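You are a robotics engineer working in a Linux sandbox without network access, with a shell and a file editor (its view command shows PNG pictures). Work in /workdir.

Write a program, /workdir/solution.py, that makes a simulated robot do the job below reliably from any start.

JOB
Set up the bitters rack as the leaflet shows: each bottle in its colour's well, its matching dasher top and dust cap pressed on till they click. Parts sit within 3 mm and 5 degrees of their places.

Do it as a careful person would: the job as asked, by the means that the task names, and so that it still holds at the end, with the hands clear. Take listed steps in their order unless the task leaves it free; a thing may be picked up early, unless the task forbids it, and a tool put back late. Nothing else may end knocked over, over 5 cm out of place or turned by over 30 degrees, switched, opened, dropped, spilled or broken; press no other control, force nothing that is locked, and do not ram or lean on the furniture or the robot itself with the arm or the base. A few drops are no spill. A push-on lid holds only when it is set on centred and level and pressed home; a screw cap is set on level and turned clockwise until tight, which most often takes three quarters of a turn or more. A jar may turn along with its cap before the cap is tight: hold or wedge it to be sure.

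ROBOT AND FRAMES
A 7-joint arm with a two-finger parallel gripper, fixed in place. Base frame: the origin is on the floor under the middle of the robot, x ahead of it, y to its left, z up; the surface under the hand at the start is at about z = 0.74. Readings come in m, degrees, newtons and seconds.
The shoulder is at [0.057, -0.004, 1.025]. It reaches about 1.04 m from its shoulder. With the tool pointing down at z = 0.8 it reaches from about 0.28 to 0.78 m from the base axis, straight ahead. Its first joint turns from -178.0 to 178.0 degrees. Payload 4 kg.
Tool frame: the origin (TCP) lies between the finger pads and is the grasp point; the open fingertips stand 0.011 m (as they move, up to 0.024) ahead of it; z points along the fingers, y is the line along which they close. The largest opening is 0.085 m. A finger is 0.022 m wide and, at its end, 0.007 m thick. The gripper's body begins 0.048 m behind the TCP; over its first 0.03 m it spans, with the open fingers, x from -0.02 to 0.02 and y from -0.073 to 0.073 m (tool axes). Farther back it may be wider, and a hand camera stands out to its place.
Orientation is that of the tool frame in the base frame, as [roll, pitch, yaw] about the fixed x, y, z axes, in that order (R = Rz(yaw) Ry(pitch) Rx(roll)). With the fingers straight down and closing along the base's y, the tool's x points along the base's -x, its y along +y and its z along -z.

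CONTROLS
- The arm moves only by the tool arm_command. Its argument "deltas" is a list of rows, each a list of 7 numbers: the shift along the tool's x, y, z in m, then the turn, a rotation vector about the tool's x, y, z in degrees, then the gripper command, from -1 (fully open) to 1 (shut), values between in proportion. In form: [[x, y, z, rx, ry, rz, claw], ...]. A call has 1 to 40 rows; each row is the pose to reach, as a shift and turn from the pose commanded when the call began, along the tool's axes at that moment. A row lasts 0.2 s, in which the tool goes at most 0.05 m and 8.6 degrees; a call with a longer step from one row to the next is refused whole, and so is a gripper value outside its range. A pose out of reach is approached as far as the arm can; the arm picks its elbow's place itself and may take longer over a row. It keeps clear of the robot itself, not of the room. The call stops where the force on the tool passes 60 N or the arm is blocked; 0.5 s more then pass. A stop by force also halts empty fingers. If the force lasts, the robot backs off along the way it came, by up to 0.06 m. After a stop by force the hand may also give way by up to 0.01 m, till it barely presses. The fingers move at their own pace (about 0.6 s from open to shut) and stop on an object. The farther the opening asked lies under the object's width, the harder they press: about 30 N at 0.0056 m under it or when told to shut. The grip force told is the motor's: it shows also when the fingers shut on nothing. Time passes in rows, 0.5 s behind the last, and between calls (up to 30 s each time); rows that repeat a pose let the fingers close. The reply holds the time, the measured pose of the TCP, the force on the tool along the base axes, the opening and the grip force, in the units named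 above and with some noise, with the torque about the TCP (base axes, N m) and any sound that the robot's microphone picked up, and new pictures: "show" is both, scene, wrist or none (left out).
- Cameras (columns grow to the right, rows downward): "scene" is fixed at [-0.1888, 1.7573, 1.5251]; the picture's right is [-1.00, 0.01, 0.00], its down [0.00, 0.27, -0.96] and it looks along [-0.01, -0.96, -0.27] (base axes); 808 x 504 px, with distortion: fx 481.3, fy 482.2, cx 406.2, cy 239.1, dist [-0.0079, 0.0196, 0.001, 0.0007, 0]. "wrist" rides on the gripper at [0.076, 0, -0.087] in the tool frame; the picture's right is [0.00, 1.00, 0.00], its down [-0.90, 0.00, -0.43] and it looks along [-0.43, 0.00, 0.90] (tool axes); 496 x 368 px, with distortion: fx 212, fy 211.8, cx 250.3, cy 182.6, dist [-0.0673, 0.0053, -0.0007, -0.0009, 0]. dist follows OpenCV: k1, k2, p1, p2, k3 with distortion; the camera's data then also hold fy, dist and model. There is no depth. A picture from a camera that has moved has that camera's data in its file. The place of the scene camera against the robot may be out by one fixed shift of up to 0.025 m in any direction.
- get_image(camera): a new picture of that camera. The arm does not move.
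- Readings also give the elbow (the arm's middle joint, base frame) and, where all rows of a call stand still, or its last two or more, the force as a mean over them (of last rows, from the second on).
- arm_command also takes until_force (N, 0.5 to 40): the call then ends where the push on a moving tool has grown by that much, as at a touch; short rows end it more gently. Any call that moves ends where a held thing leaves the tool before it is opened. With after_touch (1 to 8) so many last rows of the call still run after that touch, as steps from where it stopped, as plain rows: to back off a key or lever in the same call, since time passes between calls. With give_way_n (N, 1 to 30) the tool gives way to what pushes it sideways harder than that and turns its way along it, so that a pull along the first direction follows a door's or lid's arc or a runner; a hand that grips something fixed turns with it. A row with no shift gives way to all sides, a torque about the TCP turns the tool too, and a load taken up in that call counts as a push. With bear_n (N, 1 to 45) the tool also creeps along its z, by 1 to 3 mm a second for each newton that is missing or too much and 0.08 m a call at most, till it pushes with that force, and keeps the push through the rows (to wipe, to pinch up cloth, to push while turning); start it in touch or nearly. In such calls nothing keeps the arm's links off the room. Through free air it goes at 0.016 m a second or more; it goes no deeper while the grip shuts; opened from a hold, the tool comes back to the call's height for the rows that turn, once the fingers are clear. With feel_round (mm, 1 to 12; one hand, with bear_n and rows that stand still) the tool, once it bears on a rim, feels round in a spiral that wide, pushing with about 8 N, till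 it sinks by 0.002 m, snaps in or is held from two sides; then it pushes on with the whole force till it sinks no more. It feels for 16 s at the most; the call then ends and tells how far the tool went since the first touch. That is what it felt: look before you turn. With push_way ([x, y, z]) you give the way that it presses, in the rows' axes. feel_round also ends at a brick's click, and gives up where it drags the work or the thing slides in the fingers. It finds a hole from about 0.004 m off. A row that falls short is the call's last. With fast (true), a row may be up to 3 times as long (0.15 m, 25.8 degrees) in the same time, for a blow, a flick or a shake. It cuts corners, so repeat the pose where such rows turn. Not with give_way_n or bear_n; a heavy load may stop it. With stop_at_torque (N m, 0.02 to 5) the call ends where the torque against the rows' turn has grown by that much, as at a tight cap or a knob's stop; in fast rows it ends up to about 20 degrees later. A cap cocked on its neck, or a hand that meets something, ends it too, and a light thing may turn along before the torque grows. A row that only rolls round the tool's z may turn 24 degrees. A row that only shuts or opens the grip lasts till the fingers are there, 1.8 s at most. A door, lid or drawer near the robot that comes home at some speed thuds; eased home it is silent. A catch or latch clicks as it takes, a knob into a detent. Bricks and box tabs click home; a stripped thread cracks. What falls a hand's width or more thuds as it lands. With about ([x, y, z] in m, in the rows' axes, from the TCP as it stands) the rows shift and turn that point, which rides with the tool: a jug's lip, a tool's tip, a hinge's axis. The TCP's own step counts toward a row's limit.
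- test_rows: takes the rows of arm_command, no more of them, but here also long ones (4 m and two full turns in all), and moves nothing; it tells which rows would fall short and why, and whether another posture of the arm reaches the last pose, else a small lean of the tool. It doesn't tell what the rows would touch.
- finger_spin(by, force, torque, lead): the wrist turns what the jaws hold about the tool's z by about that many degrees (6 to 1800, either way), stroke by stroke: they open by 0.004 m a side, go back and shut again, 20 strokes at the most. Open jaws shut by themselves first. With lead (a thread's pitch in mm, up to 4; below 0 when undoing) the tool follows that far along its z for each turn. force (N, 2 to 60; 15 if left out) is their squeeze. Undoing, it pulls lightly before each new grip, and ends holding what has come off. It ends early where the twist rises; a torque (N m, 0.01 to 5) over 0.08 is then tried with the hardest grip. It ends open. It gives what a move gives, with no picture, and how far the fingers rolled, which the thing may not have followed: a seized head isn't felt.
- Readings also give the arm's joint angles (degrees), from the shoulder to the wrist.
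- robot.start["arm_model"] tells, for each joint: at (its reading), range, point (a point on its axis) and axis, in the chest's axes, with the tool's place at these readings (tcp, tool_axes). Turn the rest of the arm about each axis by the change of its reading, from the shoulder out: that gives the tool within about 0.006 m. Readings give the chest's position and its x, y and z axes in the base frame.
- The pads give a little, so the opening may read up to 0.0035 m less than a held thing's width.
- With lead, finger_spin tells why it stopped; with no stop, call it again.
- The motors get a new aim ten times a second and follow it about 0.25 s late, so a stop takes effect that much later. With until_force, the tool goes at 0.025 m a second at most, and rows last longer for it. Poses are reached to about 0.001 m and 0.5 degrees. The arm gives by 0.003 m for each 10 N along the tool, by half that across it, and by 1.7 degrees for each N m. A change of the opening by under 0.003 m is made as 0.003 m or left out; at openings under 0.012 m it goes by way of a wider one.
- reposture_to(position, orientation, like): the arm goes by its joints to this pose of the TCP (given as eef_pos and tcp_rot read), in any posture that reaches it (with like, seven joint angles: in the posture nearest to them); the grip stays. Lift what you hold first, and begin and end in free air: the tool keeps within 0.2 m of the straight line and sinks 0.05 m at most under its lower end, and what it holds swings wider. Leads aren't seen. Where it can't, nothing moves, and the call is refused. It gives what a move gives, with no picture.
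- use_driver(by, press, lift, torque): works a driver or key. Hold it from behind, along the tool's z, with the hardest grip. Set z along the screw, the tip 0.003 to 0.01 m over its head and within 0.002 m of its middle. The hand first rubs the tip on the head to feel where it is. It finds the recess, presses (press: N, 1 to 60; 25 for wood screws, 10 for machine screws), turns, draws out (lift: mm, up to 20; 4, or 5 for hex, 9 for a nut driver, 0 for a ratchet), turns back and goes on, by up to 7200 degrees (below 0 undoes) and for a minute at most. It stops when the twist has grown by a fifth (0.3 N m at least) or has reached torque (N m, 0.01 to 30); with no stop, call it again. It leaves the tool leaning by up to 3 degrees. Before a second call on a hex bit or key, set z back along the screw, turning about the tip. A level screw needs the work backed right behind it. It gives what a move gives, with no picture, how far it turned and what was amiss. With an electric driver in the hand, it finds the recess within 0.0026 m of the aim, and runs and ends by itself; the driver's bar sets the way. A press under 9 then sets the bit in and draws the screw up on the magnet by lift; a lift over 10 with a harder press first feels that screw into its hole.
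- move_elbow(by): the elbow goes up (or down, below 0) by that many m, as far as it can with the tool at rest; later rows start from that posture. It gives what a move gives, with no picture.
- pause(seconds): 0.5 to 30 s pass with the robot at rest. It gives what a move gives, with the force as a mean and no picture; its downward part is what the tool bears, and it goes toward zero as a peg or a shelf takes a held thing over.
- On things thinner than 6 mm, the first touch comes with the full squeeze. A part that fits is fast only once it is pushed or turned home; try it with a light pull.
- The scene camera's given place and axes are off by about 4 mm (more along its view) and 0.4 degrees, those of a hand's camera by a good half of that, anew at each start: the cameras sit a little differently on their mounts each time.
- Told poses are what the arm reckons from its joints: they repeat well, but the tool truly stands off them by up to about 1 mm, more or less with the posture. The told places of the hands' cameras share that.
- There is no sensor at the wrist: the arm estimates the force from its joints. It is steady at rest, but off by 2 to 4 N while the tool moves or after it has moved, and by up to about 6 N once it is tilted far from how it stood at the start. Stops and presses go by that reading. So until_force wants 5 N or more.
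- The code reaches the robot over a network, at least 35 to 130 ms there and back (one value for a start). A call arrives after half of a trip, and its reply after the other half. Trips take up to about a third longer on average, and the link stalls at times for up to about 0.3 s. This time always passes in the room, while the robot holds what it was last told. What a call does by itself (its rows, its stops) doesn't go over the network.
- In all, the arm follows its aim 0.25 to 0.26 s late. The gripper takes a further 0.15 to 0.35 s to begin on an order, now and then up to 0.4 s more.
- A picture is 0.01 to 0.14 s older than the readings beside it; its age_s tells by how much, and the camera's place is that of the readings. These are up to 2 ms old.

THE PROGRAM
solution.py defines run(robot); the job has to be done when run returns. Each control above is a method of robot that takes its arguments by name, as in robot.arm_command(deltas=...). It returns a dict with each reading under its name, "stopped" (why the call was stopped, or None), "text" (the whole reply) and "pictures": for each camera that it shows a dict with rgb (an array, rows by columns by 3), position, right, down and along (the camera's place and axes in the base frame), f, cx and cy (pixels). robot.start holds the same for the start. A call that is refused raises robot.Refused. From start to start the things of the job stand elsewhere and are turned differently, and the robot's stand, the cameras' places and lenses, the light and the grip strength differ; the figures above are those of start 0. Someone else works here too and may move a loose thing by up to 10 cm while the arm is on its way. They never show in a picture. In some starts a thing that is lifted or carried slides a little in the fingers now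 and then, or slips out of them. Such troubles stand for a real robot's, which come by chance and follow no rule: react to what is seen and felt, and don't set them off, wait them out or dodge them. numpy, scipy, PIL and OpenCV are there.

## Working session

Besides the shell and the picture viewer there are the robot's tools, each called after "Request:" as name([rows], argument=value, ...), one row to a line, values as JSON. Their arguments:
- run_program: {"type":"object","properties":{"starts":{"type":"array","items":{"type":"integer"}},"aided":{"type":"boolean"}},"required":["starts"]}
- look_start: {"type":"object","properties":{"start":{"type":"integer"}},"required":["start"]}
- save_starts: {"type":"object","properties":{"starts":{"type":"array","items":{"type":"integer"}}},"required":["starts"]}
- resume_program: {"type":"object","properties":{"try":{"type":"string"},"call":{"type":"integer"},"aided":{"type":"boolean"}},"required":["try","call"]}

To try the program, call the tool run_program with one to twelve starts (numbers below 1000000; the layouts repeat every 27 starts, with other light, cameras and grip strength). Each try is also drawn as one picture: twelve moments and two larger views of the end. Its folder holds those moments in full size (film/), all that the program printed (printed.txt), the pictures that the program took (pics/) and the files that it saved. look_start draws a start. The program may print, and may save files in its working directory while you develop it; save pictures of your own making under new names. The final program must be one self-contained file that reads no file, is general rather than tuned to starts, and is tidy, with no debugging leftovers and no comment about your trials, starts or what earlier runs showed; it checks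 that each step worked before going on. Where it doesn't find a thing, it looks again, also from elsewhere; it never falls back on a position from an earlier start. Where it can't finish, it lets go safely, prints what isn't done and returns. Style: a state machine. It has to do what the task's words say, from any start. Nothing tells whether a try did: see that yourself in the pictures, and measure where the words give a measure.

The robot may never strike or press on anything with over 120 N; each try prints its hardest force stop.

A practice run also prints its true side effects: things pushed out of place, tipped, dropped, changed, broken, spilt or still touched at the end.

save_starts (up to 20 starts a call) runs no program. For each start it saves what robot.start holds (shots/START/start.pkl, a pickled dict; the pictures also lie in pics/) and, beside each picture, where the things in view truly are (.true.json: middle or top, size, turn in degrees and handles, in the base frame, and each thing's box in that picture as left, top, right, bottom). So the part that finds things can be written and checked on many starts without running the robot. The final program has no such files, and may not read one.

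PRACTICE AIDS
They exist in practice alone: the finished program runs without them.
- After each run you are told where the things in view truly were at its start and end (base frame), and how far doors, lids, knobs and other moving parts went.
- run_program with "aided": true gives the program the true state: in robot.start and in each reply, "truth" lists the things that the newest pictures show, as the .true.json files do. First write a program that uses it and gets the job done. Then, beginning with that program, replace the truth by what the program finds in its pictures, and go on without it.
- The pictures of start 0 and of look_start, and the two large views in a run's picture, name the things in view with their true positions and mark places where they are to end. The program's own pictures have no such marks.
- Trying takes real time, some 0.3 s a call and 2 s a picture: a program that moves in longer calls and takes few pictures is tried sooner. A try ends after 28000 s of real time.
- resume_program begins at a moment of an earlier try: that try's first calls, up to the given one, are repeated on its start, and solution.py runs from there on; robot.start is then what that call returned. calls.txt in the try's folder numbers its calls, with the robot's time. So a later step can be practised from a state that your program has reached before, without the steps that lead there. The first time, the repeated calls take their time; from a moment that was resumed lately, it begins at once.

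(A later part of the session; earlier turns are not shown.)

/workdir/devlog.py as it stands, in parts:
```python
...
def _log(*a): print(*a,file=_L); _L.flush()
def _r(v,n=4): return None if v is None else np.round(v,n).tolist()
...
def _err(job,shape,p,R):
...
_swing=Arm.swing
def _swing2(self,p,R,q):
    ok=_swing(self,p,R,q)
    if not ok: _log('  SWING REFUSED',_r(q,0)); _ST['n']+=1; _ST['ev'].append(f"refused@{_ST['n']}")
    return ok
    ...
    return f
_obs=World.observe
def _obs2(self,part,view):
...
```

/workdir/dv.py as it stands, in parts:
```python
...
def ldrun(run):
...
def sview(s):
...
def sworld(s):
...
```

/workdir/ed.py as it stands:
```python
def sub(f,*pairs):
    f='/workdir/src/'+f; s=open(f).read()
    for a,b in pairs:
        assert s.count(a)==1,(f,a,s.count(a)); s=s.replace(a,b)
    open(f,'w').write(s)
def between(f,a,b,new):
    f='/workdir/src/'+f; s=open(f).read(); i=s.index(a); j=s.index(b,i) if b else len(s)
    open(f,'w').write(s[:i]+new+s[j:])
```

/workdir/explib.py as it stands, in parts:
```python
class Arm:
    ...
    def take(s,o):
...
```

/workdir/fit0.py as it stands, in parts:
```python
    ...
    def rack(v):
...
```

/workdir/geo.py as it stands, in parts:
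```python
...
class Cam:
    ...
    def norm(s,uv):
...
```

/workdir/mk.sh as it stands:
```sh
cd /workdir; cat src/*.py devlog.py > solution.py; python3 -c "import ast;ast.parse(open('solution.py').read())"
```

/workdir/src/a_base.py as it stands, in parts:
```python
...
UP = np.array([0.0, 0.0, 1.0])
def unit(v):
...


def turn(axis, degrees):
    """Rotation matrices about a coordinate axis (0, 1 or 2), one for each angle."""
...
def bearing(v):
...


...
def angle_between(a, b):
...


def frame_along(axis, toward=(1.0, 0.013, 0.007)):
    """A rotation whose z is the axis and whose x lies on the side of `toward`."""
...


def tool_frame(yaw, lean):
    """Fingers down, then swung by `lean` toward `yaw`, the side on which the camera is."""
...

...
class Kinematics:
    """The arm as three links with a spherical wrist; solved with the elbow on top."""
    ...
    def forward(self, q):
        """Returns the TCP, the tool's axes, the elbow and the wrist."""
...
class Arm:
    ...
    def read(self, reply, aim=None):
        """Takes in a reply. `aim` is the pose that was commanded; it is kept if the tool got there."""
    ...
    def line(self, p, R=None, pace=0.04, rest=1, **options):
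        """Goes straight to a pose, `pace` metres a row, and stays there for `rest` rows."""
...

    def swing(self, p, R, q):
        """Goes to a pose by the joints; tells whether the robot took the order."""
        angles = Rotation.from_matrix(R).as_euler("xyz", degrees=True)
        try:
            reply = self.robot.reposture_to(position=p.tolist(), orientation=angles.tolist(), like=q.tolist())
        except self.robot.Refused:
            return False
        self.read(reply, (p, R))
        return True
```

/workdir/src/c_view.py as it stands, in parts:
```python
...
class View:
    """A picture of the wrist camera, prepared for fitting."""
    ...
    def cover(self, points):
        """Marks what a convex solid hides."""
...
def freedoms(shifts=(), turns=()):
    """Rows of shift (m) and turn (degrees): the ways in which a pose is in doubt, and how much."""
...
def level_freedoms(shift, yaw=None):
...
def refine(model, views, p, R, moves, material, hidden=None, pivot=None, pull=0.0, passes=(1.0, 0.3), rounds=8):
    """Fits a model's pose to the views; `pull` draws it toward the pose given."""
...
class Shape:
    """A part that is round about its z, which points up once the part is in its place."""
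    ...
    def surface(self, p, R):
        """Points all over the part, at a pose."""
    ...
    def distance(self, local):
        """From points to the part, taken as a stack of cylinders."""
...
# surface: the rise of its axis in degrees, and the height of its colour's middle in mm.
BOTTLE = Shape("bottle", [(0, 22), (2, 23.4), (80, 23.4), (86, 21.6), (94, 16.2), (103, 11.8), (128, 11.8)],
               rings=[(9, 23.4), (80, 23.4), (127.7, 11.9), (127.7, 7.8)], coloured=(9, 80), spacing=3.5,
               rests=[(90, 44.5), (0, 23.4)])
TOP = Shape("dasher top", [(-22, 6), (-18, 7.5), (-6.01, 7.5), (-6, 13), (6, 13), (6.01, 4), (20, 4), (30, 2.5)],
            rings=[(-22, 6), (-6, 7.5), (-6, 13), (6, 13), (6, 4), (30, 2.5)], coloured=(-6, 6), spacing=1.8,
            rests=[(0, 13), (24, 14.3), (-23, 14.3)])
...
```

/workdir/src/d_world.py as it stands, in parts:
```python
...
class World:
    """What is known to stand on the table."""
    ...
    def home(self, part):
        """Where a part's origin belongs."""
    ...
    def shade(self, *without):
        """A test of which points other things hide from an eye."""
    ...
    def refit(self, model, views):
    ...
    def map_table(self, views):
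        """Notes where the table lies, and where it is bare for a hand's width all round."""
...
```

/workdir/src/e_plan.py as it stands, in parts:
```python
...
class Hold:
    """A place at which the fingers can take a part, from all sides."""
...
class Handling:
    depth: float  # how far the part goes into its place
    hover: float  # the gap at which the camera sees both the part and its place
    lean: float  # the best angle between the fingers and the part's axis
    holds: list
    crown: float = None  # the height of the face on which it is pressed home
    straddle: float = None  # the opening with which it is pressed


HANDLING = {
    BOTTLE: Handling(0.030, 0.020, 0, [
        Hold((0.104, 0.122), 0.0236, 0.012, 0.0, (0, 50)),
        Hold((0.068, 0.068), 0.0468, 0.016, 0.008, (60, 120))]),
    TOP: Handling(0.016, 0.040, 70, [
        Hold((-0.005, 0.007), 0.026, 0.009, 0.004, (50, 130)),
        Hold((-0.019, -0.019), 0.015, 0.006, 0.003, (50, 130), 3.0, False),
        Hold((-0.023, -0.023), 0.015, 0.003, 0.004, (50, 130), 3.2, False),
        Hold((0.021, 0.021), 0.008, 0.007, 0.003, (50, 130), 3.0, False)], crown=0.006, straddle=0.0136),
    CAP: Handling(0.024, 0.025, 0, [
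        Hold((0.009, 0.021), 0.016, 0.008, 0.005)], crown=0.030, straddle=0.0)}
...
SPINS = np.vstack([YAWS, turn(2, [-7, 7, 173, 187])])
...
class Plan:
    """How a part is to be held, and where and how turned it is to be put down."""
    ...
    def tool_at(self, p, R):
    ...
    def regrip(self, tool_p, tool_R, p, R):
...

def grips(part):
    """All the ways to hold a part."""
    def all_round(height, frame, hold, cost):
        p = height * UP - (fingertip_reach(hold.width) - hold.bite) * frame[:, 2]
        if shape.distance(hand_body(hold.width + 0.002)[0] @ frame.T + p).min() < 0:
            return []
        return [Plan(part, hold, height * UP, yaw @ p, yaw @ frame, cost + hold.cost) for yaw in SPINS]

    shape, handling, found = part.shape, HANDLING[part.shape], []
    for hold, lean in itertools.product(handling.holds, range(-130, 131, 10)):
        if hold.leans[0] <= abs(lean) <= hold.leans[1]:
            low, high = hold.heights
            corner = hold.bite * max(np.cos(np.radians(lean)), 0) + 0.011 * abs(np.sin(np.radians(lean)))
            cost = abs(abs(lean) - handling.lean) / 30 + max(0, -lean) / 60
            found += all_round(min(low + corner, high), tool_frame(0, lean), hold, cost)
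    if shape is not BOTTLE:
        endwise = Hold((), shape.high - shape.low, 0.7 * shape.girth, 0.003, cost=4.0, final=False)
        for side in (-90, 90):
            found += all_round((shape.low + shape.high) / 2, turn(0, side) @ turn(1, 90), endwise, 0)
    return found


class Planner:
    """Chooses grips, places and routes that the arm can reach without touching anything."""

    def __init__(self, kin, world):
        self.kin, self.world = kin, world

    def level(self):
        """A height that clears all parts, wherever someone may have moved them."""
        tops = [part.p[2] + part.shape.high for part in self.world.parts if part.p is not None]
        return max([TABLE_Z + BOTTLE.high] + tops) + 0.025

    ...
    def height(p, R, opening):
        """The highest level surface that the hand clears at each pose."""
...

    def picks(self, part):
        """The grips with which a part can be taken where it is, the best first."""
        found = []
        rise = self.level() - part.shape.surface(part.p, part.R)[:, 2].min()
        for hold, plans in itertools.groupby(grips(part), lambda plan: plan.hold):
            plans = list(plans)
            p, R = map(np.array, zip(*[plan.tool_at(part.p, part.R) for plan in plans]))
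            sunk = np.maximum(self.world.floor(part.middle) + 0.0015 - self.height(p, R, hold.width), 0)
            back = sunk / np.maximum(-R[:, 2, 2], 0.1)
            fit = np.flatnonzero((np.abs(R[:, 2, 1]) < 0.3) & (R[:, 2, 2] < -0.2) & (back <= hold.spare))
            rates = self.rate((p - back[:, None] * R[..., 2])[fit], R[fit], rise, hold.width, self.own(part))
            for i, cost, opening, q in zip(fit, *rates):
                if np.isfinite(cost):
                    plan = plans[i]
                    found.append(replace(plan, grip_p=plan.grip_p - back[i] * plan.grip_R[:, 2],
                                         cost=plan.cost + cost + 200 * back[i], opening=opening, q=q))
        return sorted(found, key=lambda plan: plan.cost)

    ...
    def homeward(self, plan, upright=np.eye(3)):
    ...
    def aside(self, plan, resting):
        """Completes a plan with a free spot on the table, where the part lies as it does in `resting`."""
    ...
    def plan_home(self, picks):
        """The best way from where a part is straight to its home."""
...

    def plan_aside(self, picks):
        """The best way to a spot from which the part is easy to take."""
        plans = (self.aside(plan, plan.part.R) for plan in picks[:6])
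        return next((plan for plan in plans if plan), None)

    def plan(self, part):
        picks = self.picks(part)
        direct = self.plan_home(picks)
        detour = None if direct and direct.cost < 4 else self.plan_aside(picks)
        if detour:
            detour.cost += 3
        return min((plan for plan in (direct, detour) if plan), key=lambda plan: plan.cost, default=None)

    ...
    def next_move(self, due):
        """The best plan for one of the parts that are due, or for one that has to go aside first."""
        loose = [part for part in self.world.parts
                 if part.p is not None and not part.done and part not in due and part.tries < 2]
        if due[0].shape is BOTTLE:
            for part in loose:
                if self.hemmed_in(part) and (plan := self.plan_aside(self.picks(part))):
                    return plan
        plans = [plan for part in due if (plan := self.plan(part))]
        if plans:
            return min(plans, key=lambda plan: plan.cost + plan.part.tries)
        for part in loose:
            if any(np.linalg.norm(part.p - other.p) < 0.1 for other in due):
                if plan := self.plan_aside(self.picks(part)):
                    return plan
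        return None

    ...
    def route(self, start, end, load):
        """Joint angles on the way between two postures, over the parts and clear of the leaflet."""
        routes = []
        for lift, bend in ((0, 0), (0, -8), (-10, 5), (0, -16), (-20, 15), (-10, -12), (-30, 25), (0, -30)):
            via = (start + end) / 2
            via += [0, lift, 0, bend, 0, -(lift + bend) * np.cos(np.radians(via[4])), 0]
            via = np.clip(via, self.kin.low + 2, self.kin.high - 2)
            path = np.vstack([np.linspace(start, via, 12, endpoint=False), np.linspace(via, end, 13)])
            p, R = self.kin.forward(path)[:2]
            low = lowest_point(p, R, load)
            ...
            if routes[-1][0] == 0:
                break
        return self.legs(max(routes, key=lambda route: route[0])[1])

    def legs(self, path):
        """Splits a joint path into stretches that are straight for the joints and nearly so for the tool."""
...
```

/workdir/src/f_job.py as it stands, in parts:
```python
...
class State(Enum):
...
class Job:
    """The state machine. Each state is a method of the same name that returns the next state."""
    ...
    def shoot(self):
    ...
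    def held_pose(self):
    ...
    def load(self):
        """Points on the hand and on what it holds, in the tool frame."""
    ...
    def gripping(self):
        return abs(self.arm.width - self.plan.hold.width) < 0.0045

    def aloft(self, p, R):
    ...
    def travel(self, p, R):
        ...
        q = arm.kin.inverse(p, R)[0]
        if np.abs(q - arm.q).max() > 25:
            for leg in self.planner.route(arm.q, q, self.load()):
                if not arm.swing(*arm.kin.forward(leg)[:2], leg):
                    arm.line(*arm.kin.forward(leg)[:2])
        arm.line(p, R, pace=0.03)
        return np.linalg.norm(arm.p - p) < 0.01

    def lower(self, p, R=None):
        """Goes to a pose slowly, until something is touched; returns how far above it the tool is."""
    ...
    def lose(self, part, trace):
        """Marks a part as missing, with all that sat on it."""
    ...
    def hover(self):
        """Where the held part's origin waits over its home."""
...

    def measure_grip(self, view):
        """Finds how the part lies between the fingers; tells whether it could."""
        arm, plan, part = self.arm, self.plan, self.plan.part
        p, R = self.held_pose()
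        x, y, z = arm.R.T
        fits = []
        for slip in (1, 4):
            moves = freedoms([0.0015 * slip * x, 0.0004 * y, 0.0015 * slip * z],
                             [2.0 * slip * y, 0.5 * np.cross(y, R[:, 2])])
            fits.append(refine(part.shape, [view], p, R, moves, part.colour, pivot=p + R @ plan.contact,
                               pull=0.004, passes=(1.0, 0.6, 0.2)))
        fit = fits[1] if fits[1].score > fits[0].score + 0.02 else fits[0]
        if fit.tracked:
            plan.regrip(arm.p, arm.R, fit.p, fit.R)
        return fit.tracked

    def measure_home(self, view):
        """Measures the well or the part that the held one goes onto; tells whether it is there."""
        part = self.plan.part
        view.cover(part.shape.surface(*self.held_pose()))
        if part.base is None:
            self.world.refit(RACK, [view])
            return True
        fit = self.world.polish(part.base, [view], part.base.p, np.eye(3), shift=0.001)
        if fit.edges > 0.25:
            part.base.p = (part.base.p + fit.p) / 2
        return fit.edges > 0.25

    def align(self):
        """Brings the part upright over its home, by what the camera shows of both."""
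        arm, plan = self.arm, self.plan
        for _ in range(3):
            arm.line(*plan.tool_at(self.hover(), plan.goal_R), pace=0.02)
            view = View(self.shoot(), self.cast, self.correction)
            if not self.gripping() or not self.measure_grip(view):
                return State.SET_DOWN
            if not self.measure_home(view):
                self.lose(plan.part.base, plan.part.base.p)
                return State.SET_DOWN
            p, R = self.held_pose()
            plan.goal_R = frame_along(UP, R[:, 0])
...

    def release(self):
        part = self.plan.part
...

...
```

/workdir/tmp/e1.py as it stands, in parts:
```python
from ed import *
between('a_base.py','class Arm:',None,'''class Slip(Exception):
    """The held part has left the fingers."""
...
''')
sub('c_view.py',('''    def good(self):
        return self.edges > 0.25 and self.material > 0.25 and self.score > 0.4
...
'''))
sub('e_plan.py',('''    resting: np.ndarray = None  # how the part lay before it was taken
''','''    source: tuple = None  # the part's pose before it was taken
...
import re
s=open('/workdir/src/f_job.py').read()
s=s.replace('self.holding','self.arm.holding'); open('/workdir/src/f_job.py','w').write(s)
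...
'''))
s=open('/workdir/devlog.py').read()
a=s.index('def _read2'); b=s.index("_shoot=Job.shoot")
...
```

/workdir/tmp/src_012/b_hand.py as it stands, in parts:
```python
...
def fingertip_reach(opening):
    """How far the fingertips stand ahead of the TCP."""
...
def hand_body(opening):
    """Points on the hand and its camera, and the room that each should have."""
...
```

```bash
cd /workdir && cat > tmp/e2.py <<'EOF'
from ed import *
between('c_view.py','BOTTLE = Shape(','TOP = Shape(','''BOTTLE = Shape("bottle", [(0, 22), (2, 23.4), (80, 23.4), (86, 21.6), (94, 16.2), (103, 11.6), (119, 11.6),
                          (120, 12.3), (125, 12.3)],
               rings=[(9, 23.4), (80, 23.4), (124.7, 12.3), (125, 8)], coloured=(9, 80), spacing=3.5,
               rests=[(90, 44.5), (0, 23.4)])
''')
sub('e_plan.py',('BOTTLE.high] + tops) + 0.025','BOTTLE.high] + tops) + 0.028'),
('''        Hold((-0.005, 0.007), 0.026, 0.009, 0.004, (50, 130)),
        Hold((-0.019, -0.019), 0.015, 0.006, 0.003, (50, 130), 3.0, False),
        Hold((-0.023, -0.023), 0.015, 0.003, 0.004, (50, 130), 3.2, False),
        Hold((0.021, 0.021), 0.008, 0.007, 0.003, (50, 130), 3.0, False)], crown=0.006, straddle=0.0136),''',
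'''        Hold((-0.005, 0.007), 0.026, 0.009, 0.004, (50, 130)),
        Hold((-0.007, -0.007), 0.026, 0.008, 0.004, (50, 130), 2.5, False),
        Hold((-0.021, -0.021), 0.015, 0.005, 0.003, (50, 130), 3.0, False),
        Hold((0.021, 0.021), 0.008, 0.007, 0.003, (50, 130), 3.0, False)], crown=0.006, straddle=0.0136),'''))
between('e_plan.py','def grips(part):','class Planner','''def grips(part, makeshift):
    """The ways to hold a part: squarely, or, only to get it out of a corner, askew or by its ends."""
    def all_round(height, frame, hold, cost, shift=0.0):
        p = height * UP - (fingertip_reach(hold.width) - hold.bite) * frame[:, 2] + shift * frame[:, 0]
        if shape.distance(hand_body(hold.width + 0.002)[0] @ frame.T + p).min() < 0:
            return []
        return [Plan(part, hold, height * UP, yaw @ p, yaw @ frame, cost + hold.cost) for yaw in SPINS]

    shape, handling, found = part.shape, HANDLING[part.shape], []
    for hold, skew in itertools.product(handling.holds, (-18, 18) if makeshift else (0,)):
        if makeshift:
            hold = replace(hold, width=hold.width + 0.006, cost=hold.cost + 2, final=False)
        for lean in range(-130, 131, 10):
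            if hold.leans[0] <= abs(lean) <= hold.leans[1]:
                low, high = hold.heights
                corner = hold.bite * max(np.cos(np.radians(lean)), 0) + 0.011 * abs(np.sin(np.radians(lean)))
                cost = abs(abs(lean) - handling.lean) / 30 + max(0, -lean) / 60
                found += all_round(min(low + corner, high), tool_frame(0, lean) @ turn(2, skew), hold, cost)
    if makeshift and shape is not BOTTLE:
        ends = Hold((), shape.high - shape.low + 0.001, 0.65 * shape.girth, 0.003, cost=3.0, final=False)
        for side, skew, shift in itertools.product((-90, 90), (-12, 0, 12), (-0.005, 0, 0.005)):
            found += all_round((shape.low + shape.high) / 2, turn(0, side) @ turn(1, 90) @ turn(2, skew), ends,
                               abs(skew) / 20 + 100 * abs(shift), shift)
    return found


''')
sub('e_plan.py',('def picks(self, part):','def picks(self, part, makeshift=False):'),('groupby(grips(part),','groupby(grips(part, makeshift),'),
('''    def plan_aside(self, picks):
        """The best way to a spot from which the part is easy to take."""
        plans = (self.aside(plan, plan.part.R) for plan in picks[:6])
''','''    def plan_aside(self, part):
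        """The best way to a spot from which the part is easy to take."""
        picks = self.picks(part)
        if not picks or picks[0].cost > 5:
            picks = sorted(picks + self.picks(part, makeshift=True), key=lambda plan: plan.cost)
        plans = (self.aside(plan, part.R) for plan in picks[:6])
'''),('''        picks = self.picks(part)
        direct = self.plan_home(picks)
        detour = None if direct and direct.cost < 4 else self.plan_aside(picks)
''','''        direct = self.plan_home(self.picks(part))
        detour = None if direct and direct.cost < 4 else self.plan_aside(part)
'''),('(plan := self.plan_aside(self.picks(part)))','(plan := self.plan_aside(part))'),('if plan := self.plan_aside(self.picks(part)):','if plan := self.plan_aside(part):'),
('''        return self.legs(max(routes, key=lambda route: route[0])[1])
''','''        return max(routes, key=lambda route: route[0])[1]
'''))
between('e_plan.py','    def legs(self',None,'''    def stretch(self, path):
        """How many steps of a joint path lie in line for the joints, and nearly so for the tool."""
        for steps in range(len(path) - 1, 1, -1):
            q = path[:steps + 1]
            p = self.kin.forward(q)[0]
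            bow = np.linalg.norm(p - np.linspace(p[0], p[-1], len(p)), axis=1).max()
            kink = np.abs(q - np.linspace(q[0], q[-1], len(q))).max()
            if bow < 0.16 and kink < 1 and p[:, 2].min() > min(p[0, 2], p[-1, 2]) - 0.035:
                return steps
        return 1
''')
sub('a_base.py',('''    def swing(self, p, R, q):
        """Goes to a pose by the joints; tells whether the robot took the order."""
''','''    def swing(self, q):
        """Goes to a posture by the joints; tells whether the robot took the order."""
        p, R = self.kin.forward(q)[:2]
'''))
sub('f_job.py',('''        if np.abs(q - arm.q).max() > 25:
            for leg in self.planner.route(arm.q, q, self.load()):
                if not arm.swing(*arm.kin.forward(leg)[:2], leg):
                    arm.line(*arm.kin.forward(leg)[:2])
''','''        path = self.planner.route(arm.q, q, self.load()) if np.abs(q - arm.q).max() > 25 else []
        while len(path) > 1:
            most = self.planner.stretch(path)
            choices = np.unique(np.clip([most + 3, most, 2 * most // 3, most // 3], 1, len(path) - 1))
            steps = next((n for n in sorted(choices, key=lambda n: (n > most, -n)) if arm.swing(path[n])), None)
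            if steps is None:
                steps = 1
                arm.line(*arm.kin.forward(path[1])[:2])
            path = path[steps:]
'''),
('''        return abs(self.arm.width - self.plan.hold.width) < 0.0045
''','''        hold = self.plan.hold
        return max(hold.width - (0.0045 if hold.final else 0.01), 0.004) < self.arm.width < hold.width + 0.0045
'''))
between('f_job.py','    def measure_grip','    def release','''    def measure_grip(self, view):
        """Finds how the part lies between the fingers; tells whether it could.

        A picture tells little about the distance along its line of sight. So the fit is weighed
        against what the grasp told, and against the ways in which the part can have slid down.
        """
        arm, plan, part = self.arm, self.plan, self.plan.part
        p, R = self.held_pose()
        contact, (x, y, z) = p + R @ plan.contact, arm.R.T
        fits = []
        for slip in (1, 4):
            moves = freedoms([0.0015 * slip * x, 0.0004 * y, 0.0015 * slip * z],
                             [2.0 * slip * y, 0.5 * np.cross(y, R[:, 2])])
            fits.append(refine(part.shape, [view], p, R, moves, part.colour, pivot=contact,
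                               pull=0.004, passes=(1.0, 0.6, 0.2)))
        fit = fits[1] if fits[1].score > fits[0].score + 0.02 else fits[0]
        if not fit.tracked:
            return False
        sight, (bias, doubt) = unit(contact - view.eye), HANDLING[part.shape].ranging
        moved = fit.p + fit.R @ plan.contact - contact - bias * sight
        slide = max(np.linalg.norm(np.cross(moved, sight)), abs(moved @ sight) - 2 * doubt)
        ways = np.array([UP, R @ plan.source[1].T @ UP])
        prior = 0.0005 ** 2 * np.eye(3) + slide ** 2 * ways.T @ ways
        noise = 0.0005 ** 2 * np.eye(3) + doubt ** 2 * np.outer(sight, sight)
        contact = contact + prior @ np.linalg.solve(prior + noise, moved)
        if angle_between(fit.R[:, 2], R[:, 2]) > HANDLING[part.shape].wobble:
            R = fit.R
        plan.regrip(arm.p, arm.R, contact - R @ plan.contact, R)
        return True

    def measure_home(self, view):
        """Measures the well or the part that the held one goes onto; tells whether it is there."""
        part = self.plan.part
        view.cover(part.shape.surface(*self.held_pose()))
        if part.base is None:
            self.world.refit(RACK, [view])
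            return True
        base = part.base
        fit = refine(base.shape, [view], base.p, np.eye(3), level_freedoms(0.001), base.colour,
                     self.world.shade(base), pull=0.01)
        if fit.edges > 0.25:
            base.p = base.p + HANDLING[part.shape].trust * (fit.p - base.p)
        return fit.edges > 0.25

    def align(self):
        """Brings the part upright over its home, by what the camera shows of both."""
        arm, plan = self.arm, self.plan
        for _ in range(3):
            arm.line(*plan.tool_at(self.hover(), plan.goal_R), pace=0.02)
            view = View(self.shoot(), self.cast, self.correction)
            if not self.gripping() or not self.measure_grip(view):
                return State.SET_DOWN
            if not self.measure_home(view):
                self.lose(plan.part.base, plan.part.base.p)
                return State.SET_DOWN
            p, R = self.held_pose()
            plan.goal_R = frame_along(UP, R[:, 0])
            if angle_between(R[:, 2], UP) > 8:
                self.plan = self.planner.homeward(replace(plan, q=arm.q), plan.goal_R) or plan
                return State.SET_DOWN if self.plan is plan else State.CARRY
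            if np.linalg.norm(p - self.hover()) < 0.004 and angle_between(R[:, 2], UP) < 4:
                break
        return State.INSERT

    def insert(self):
        """Lowers the part into its home until it rests. If it lands on the rim, that tells its height."""
        arm, plan, depth = self.arm, self.plan, HANDLING[self.plan.part.shape].depth
        p, R = plan.tool_at(self.world.home(plan.part), plan.goal_R)
        arm.line(p + (depth + 0.008) * UP, R, pace=0.015)
        arm.clicked = False
        short = self.lower(p - 0.008 * UP, R) - 0.008
        if short < 0.007:
            return State.RELEASE
        sight = arm.R @ unit(-CAMERA_AT)
        if abs(short - depth) < 0.009 and sight[2] < -0.5:
            held_p, held_R = self.held_pose()
            plan.regrip(arm.p, arm.R, held_p + sight * (depth - short) / sight[2], held_R)
        self.misses += 1
        arm.line(arm.p + (depth + 0.01 - min(short, depth)) * UP, pace=0.01)
        return State.ALIGN if self.misses < 3 else State.SET_DOWN

''')
sub('e_plan.py',('''    holds: list
''','''    ranging: tuple  # by how much a picture overrates its distance in the hand, and the doubt in that
    wobble: float  # the least turn in the hand that a picture tells for sure, in degrees
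    trust: float  # the weight of a picture of its place, taken while it hovers
    holds: list
'''),('Handling(0.030, 0.020, 0, [','Handling(0.030, 0.020, 0, (-0.0005, 0.0015), 1.5, 1.0, ['),
('Handling(0.016, 0.040, 70, [','Handling(0.016, 0.040, 70, (0.002, 0.004), 3.0, 0.35, ['),
('Handling(0.024, 0.025, 0, [','Handling(0.024, 0.025, 0, (0.003, 0.004), 4.5, 0.8, ['))
s=open('/workdir/devlog.py').read()
s=s.replace('def _swing2(self,p,R,q):\n    ok=_swing(self,p,R,q)','def _swing2(self,q):\n    ok=_swing(self,q)').replace("_r(q,0)); _ST['n']+=1;","_r(q,0));")
s=s.replace("_obs=World.observe","""_mg=Job.measure_grip
def _mg2(self,view):
    ok=_mg(self,view); _log('  grip',ok,_err(None,self.plan.part.shape,*self.held_pose())); return ok
Job.measure_grip=_mg2
_obs=World.observe""")
open('/workdir/devlog.py','w').write(s)
EOF
python3 -c "exec(open('tmp/e2.py').read())" && sh mk.sh && cat > t27.py <<'EOF'
from dv import *
SH,start=ldrun('013_start3'); s=SH[11]; W=sworld(s); kin=Kinematics(start); P=Planner(kin,W); W.map_table([sview(x) for x in SH[:11]])
pt=W.parts[7]; rack=W.fixtures[RACK]; t=time.time()
for p in (pt.p.copy(),pt.p+[-0.0009,-0.0012,0],pt.p+[-0.003,0,0]):
    pt.p=p; pl=P.plan_aside(pt); print(pl and (pl.hold.width,round(pl.cost,1),pl.opening),time.time()-t)
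rng=np.random.default_rng(1)
for full in (0,1):
  if full:
    for b in W.parts[::3]: b.p=W.home(b)
  for side in (1,-1):
    res=[]
    for k in range(16):
        R=turn(2,rng.uniform(0,360))@turn(1,90-rng.choice([0,0,24])); loc=TOP.surface(np.zeros(3),R)@rack.R
        gap=rng.uniform(0,0.012); p=rack.p+rack.R@[side*(0.04+gap-(side*loc[:,0]).min()),rng.uniform(-0.1,0.14),0]; p[2]=TABLE_Z-loc[:,2].min()
        pt.p,pt.R=p,R; pk=P.picks(pt); pm=[] if pk else P.picks(pt,True)
        res.append('.' if pk else 'm' if pm else f'X({bearing(R[:,2]):.0f},{gap*1e3:.0f},{R[2,2]:.1f})')
    print(full,side,''.join(res))
EOF
python3 t27.py
```

```text
(np.float64(0.053), np.float64(5.1), np.float64(0.077)) 1.4715523719787598
(np.float64(0.053), np.float64(5.2), np.float64(0.077)) 2.8583078384399414
(np.float64(0.053), np.float64(5.5), np.float64(0.077)) 4.223951816558838
0 1 mX(112,5,0.4)..m..m........
0 -1 .X(99,0,0.4).X(-130,10,0.4)..........mX(88,3,0.0)
1 1 X(93,8,0.4)....mm...X(-83,2,0.4)..X(83,10,0.4).m
1 -1 .......X(-86,0,0.4)........
```

```bash
cd /workdir && cat > tmp/e3.py <<'EOF'
from ed import *
between('e_plan.py','        ends = Hold((),','    return found','''        ends = Hold((), shape.high - shape.low + 0.001, 0.9 * shape.girth, 0.5 * shape.girth, cost=3.0, final=False)
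        for side, skew, shift in itertools.product((-114, -90, -66, 66, 90, 114), (-12, 0, 12), (-0.005, 0, 0.005)):
            frame = turn(0, 90 * np.sign(side)) @ turn(1, 90) @ turn(0, abs(side) - 90) @ turn(2, skew)
            found += all_round((shape.low + shape.high) / 2, frame, ends, abs(skew) / 20 + 100 * abs(shift), shift)
''')
sub('e_plan.py',('''        for side, skew, shift in itertools.product((-114, -90, -66, 66, 90, 114), (-12, 0, 12), (-0.005, 0, 0.005)):
            frame = turn(0, 90 * np.sign(side)) @ turn(1, 90) @ turn(0, abs(side) - 90) @ turn(2, skew)
''','''        for side, tilt, skew, shift in itertools.product((-90, 90), (-24, 0, 24), (-12, 0, 12), (-0.005, 0, 0.005)):
            frame = turn(0, side) @ turn(1, 90) @ turn(0, tilt) @ turn(2, skew)
'''))
EOF
python3 -c "exec(open('tmp/e3.py').read())" && sh mk.sh && python3 t27.py
```

```text
(np.float64(0.053), np.float64(5.5), np.float64(0.077)) 2.127685070037842
(np.float64(0.053), np.float64(5.6), np.float64(0.077)) 4.187555313110352
(np.float64(0.053), np.float64(5.8), np.float64(0.077)) 6.440139055252075
0 1 mX(112,5,0.4)..m..m........
0 -1 .m.X(-130,10,0.4)..........mX(88,3,0.0)
1 1 m....mm...m..m.m
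1 -1 .......m........
```

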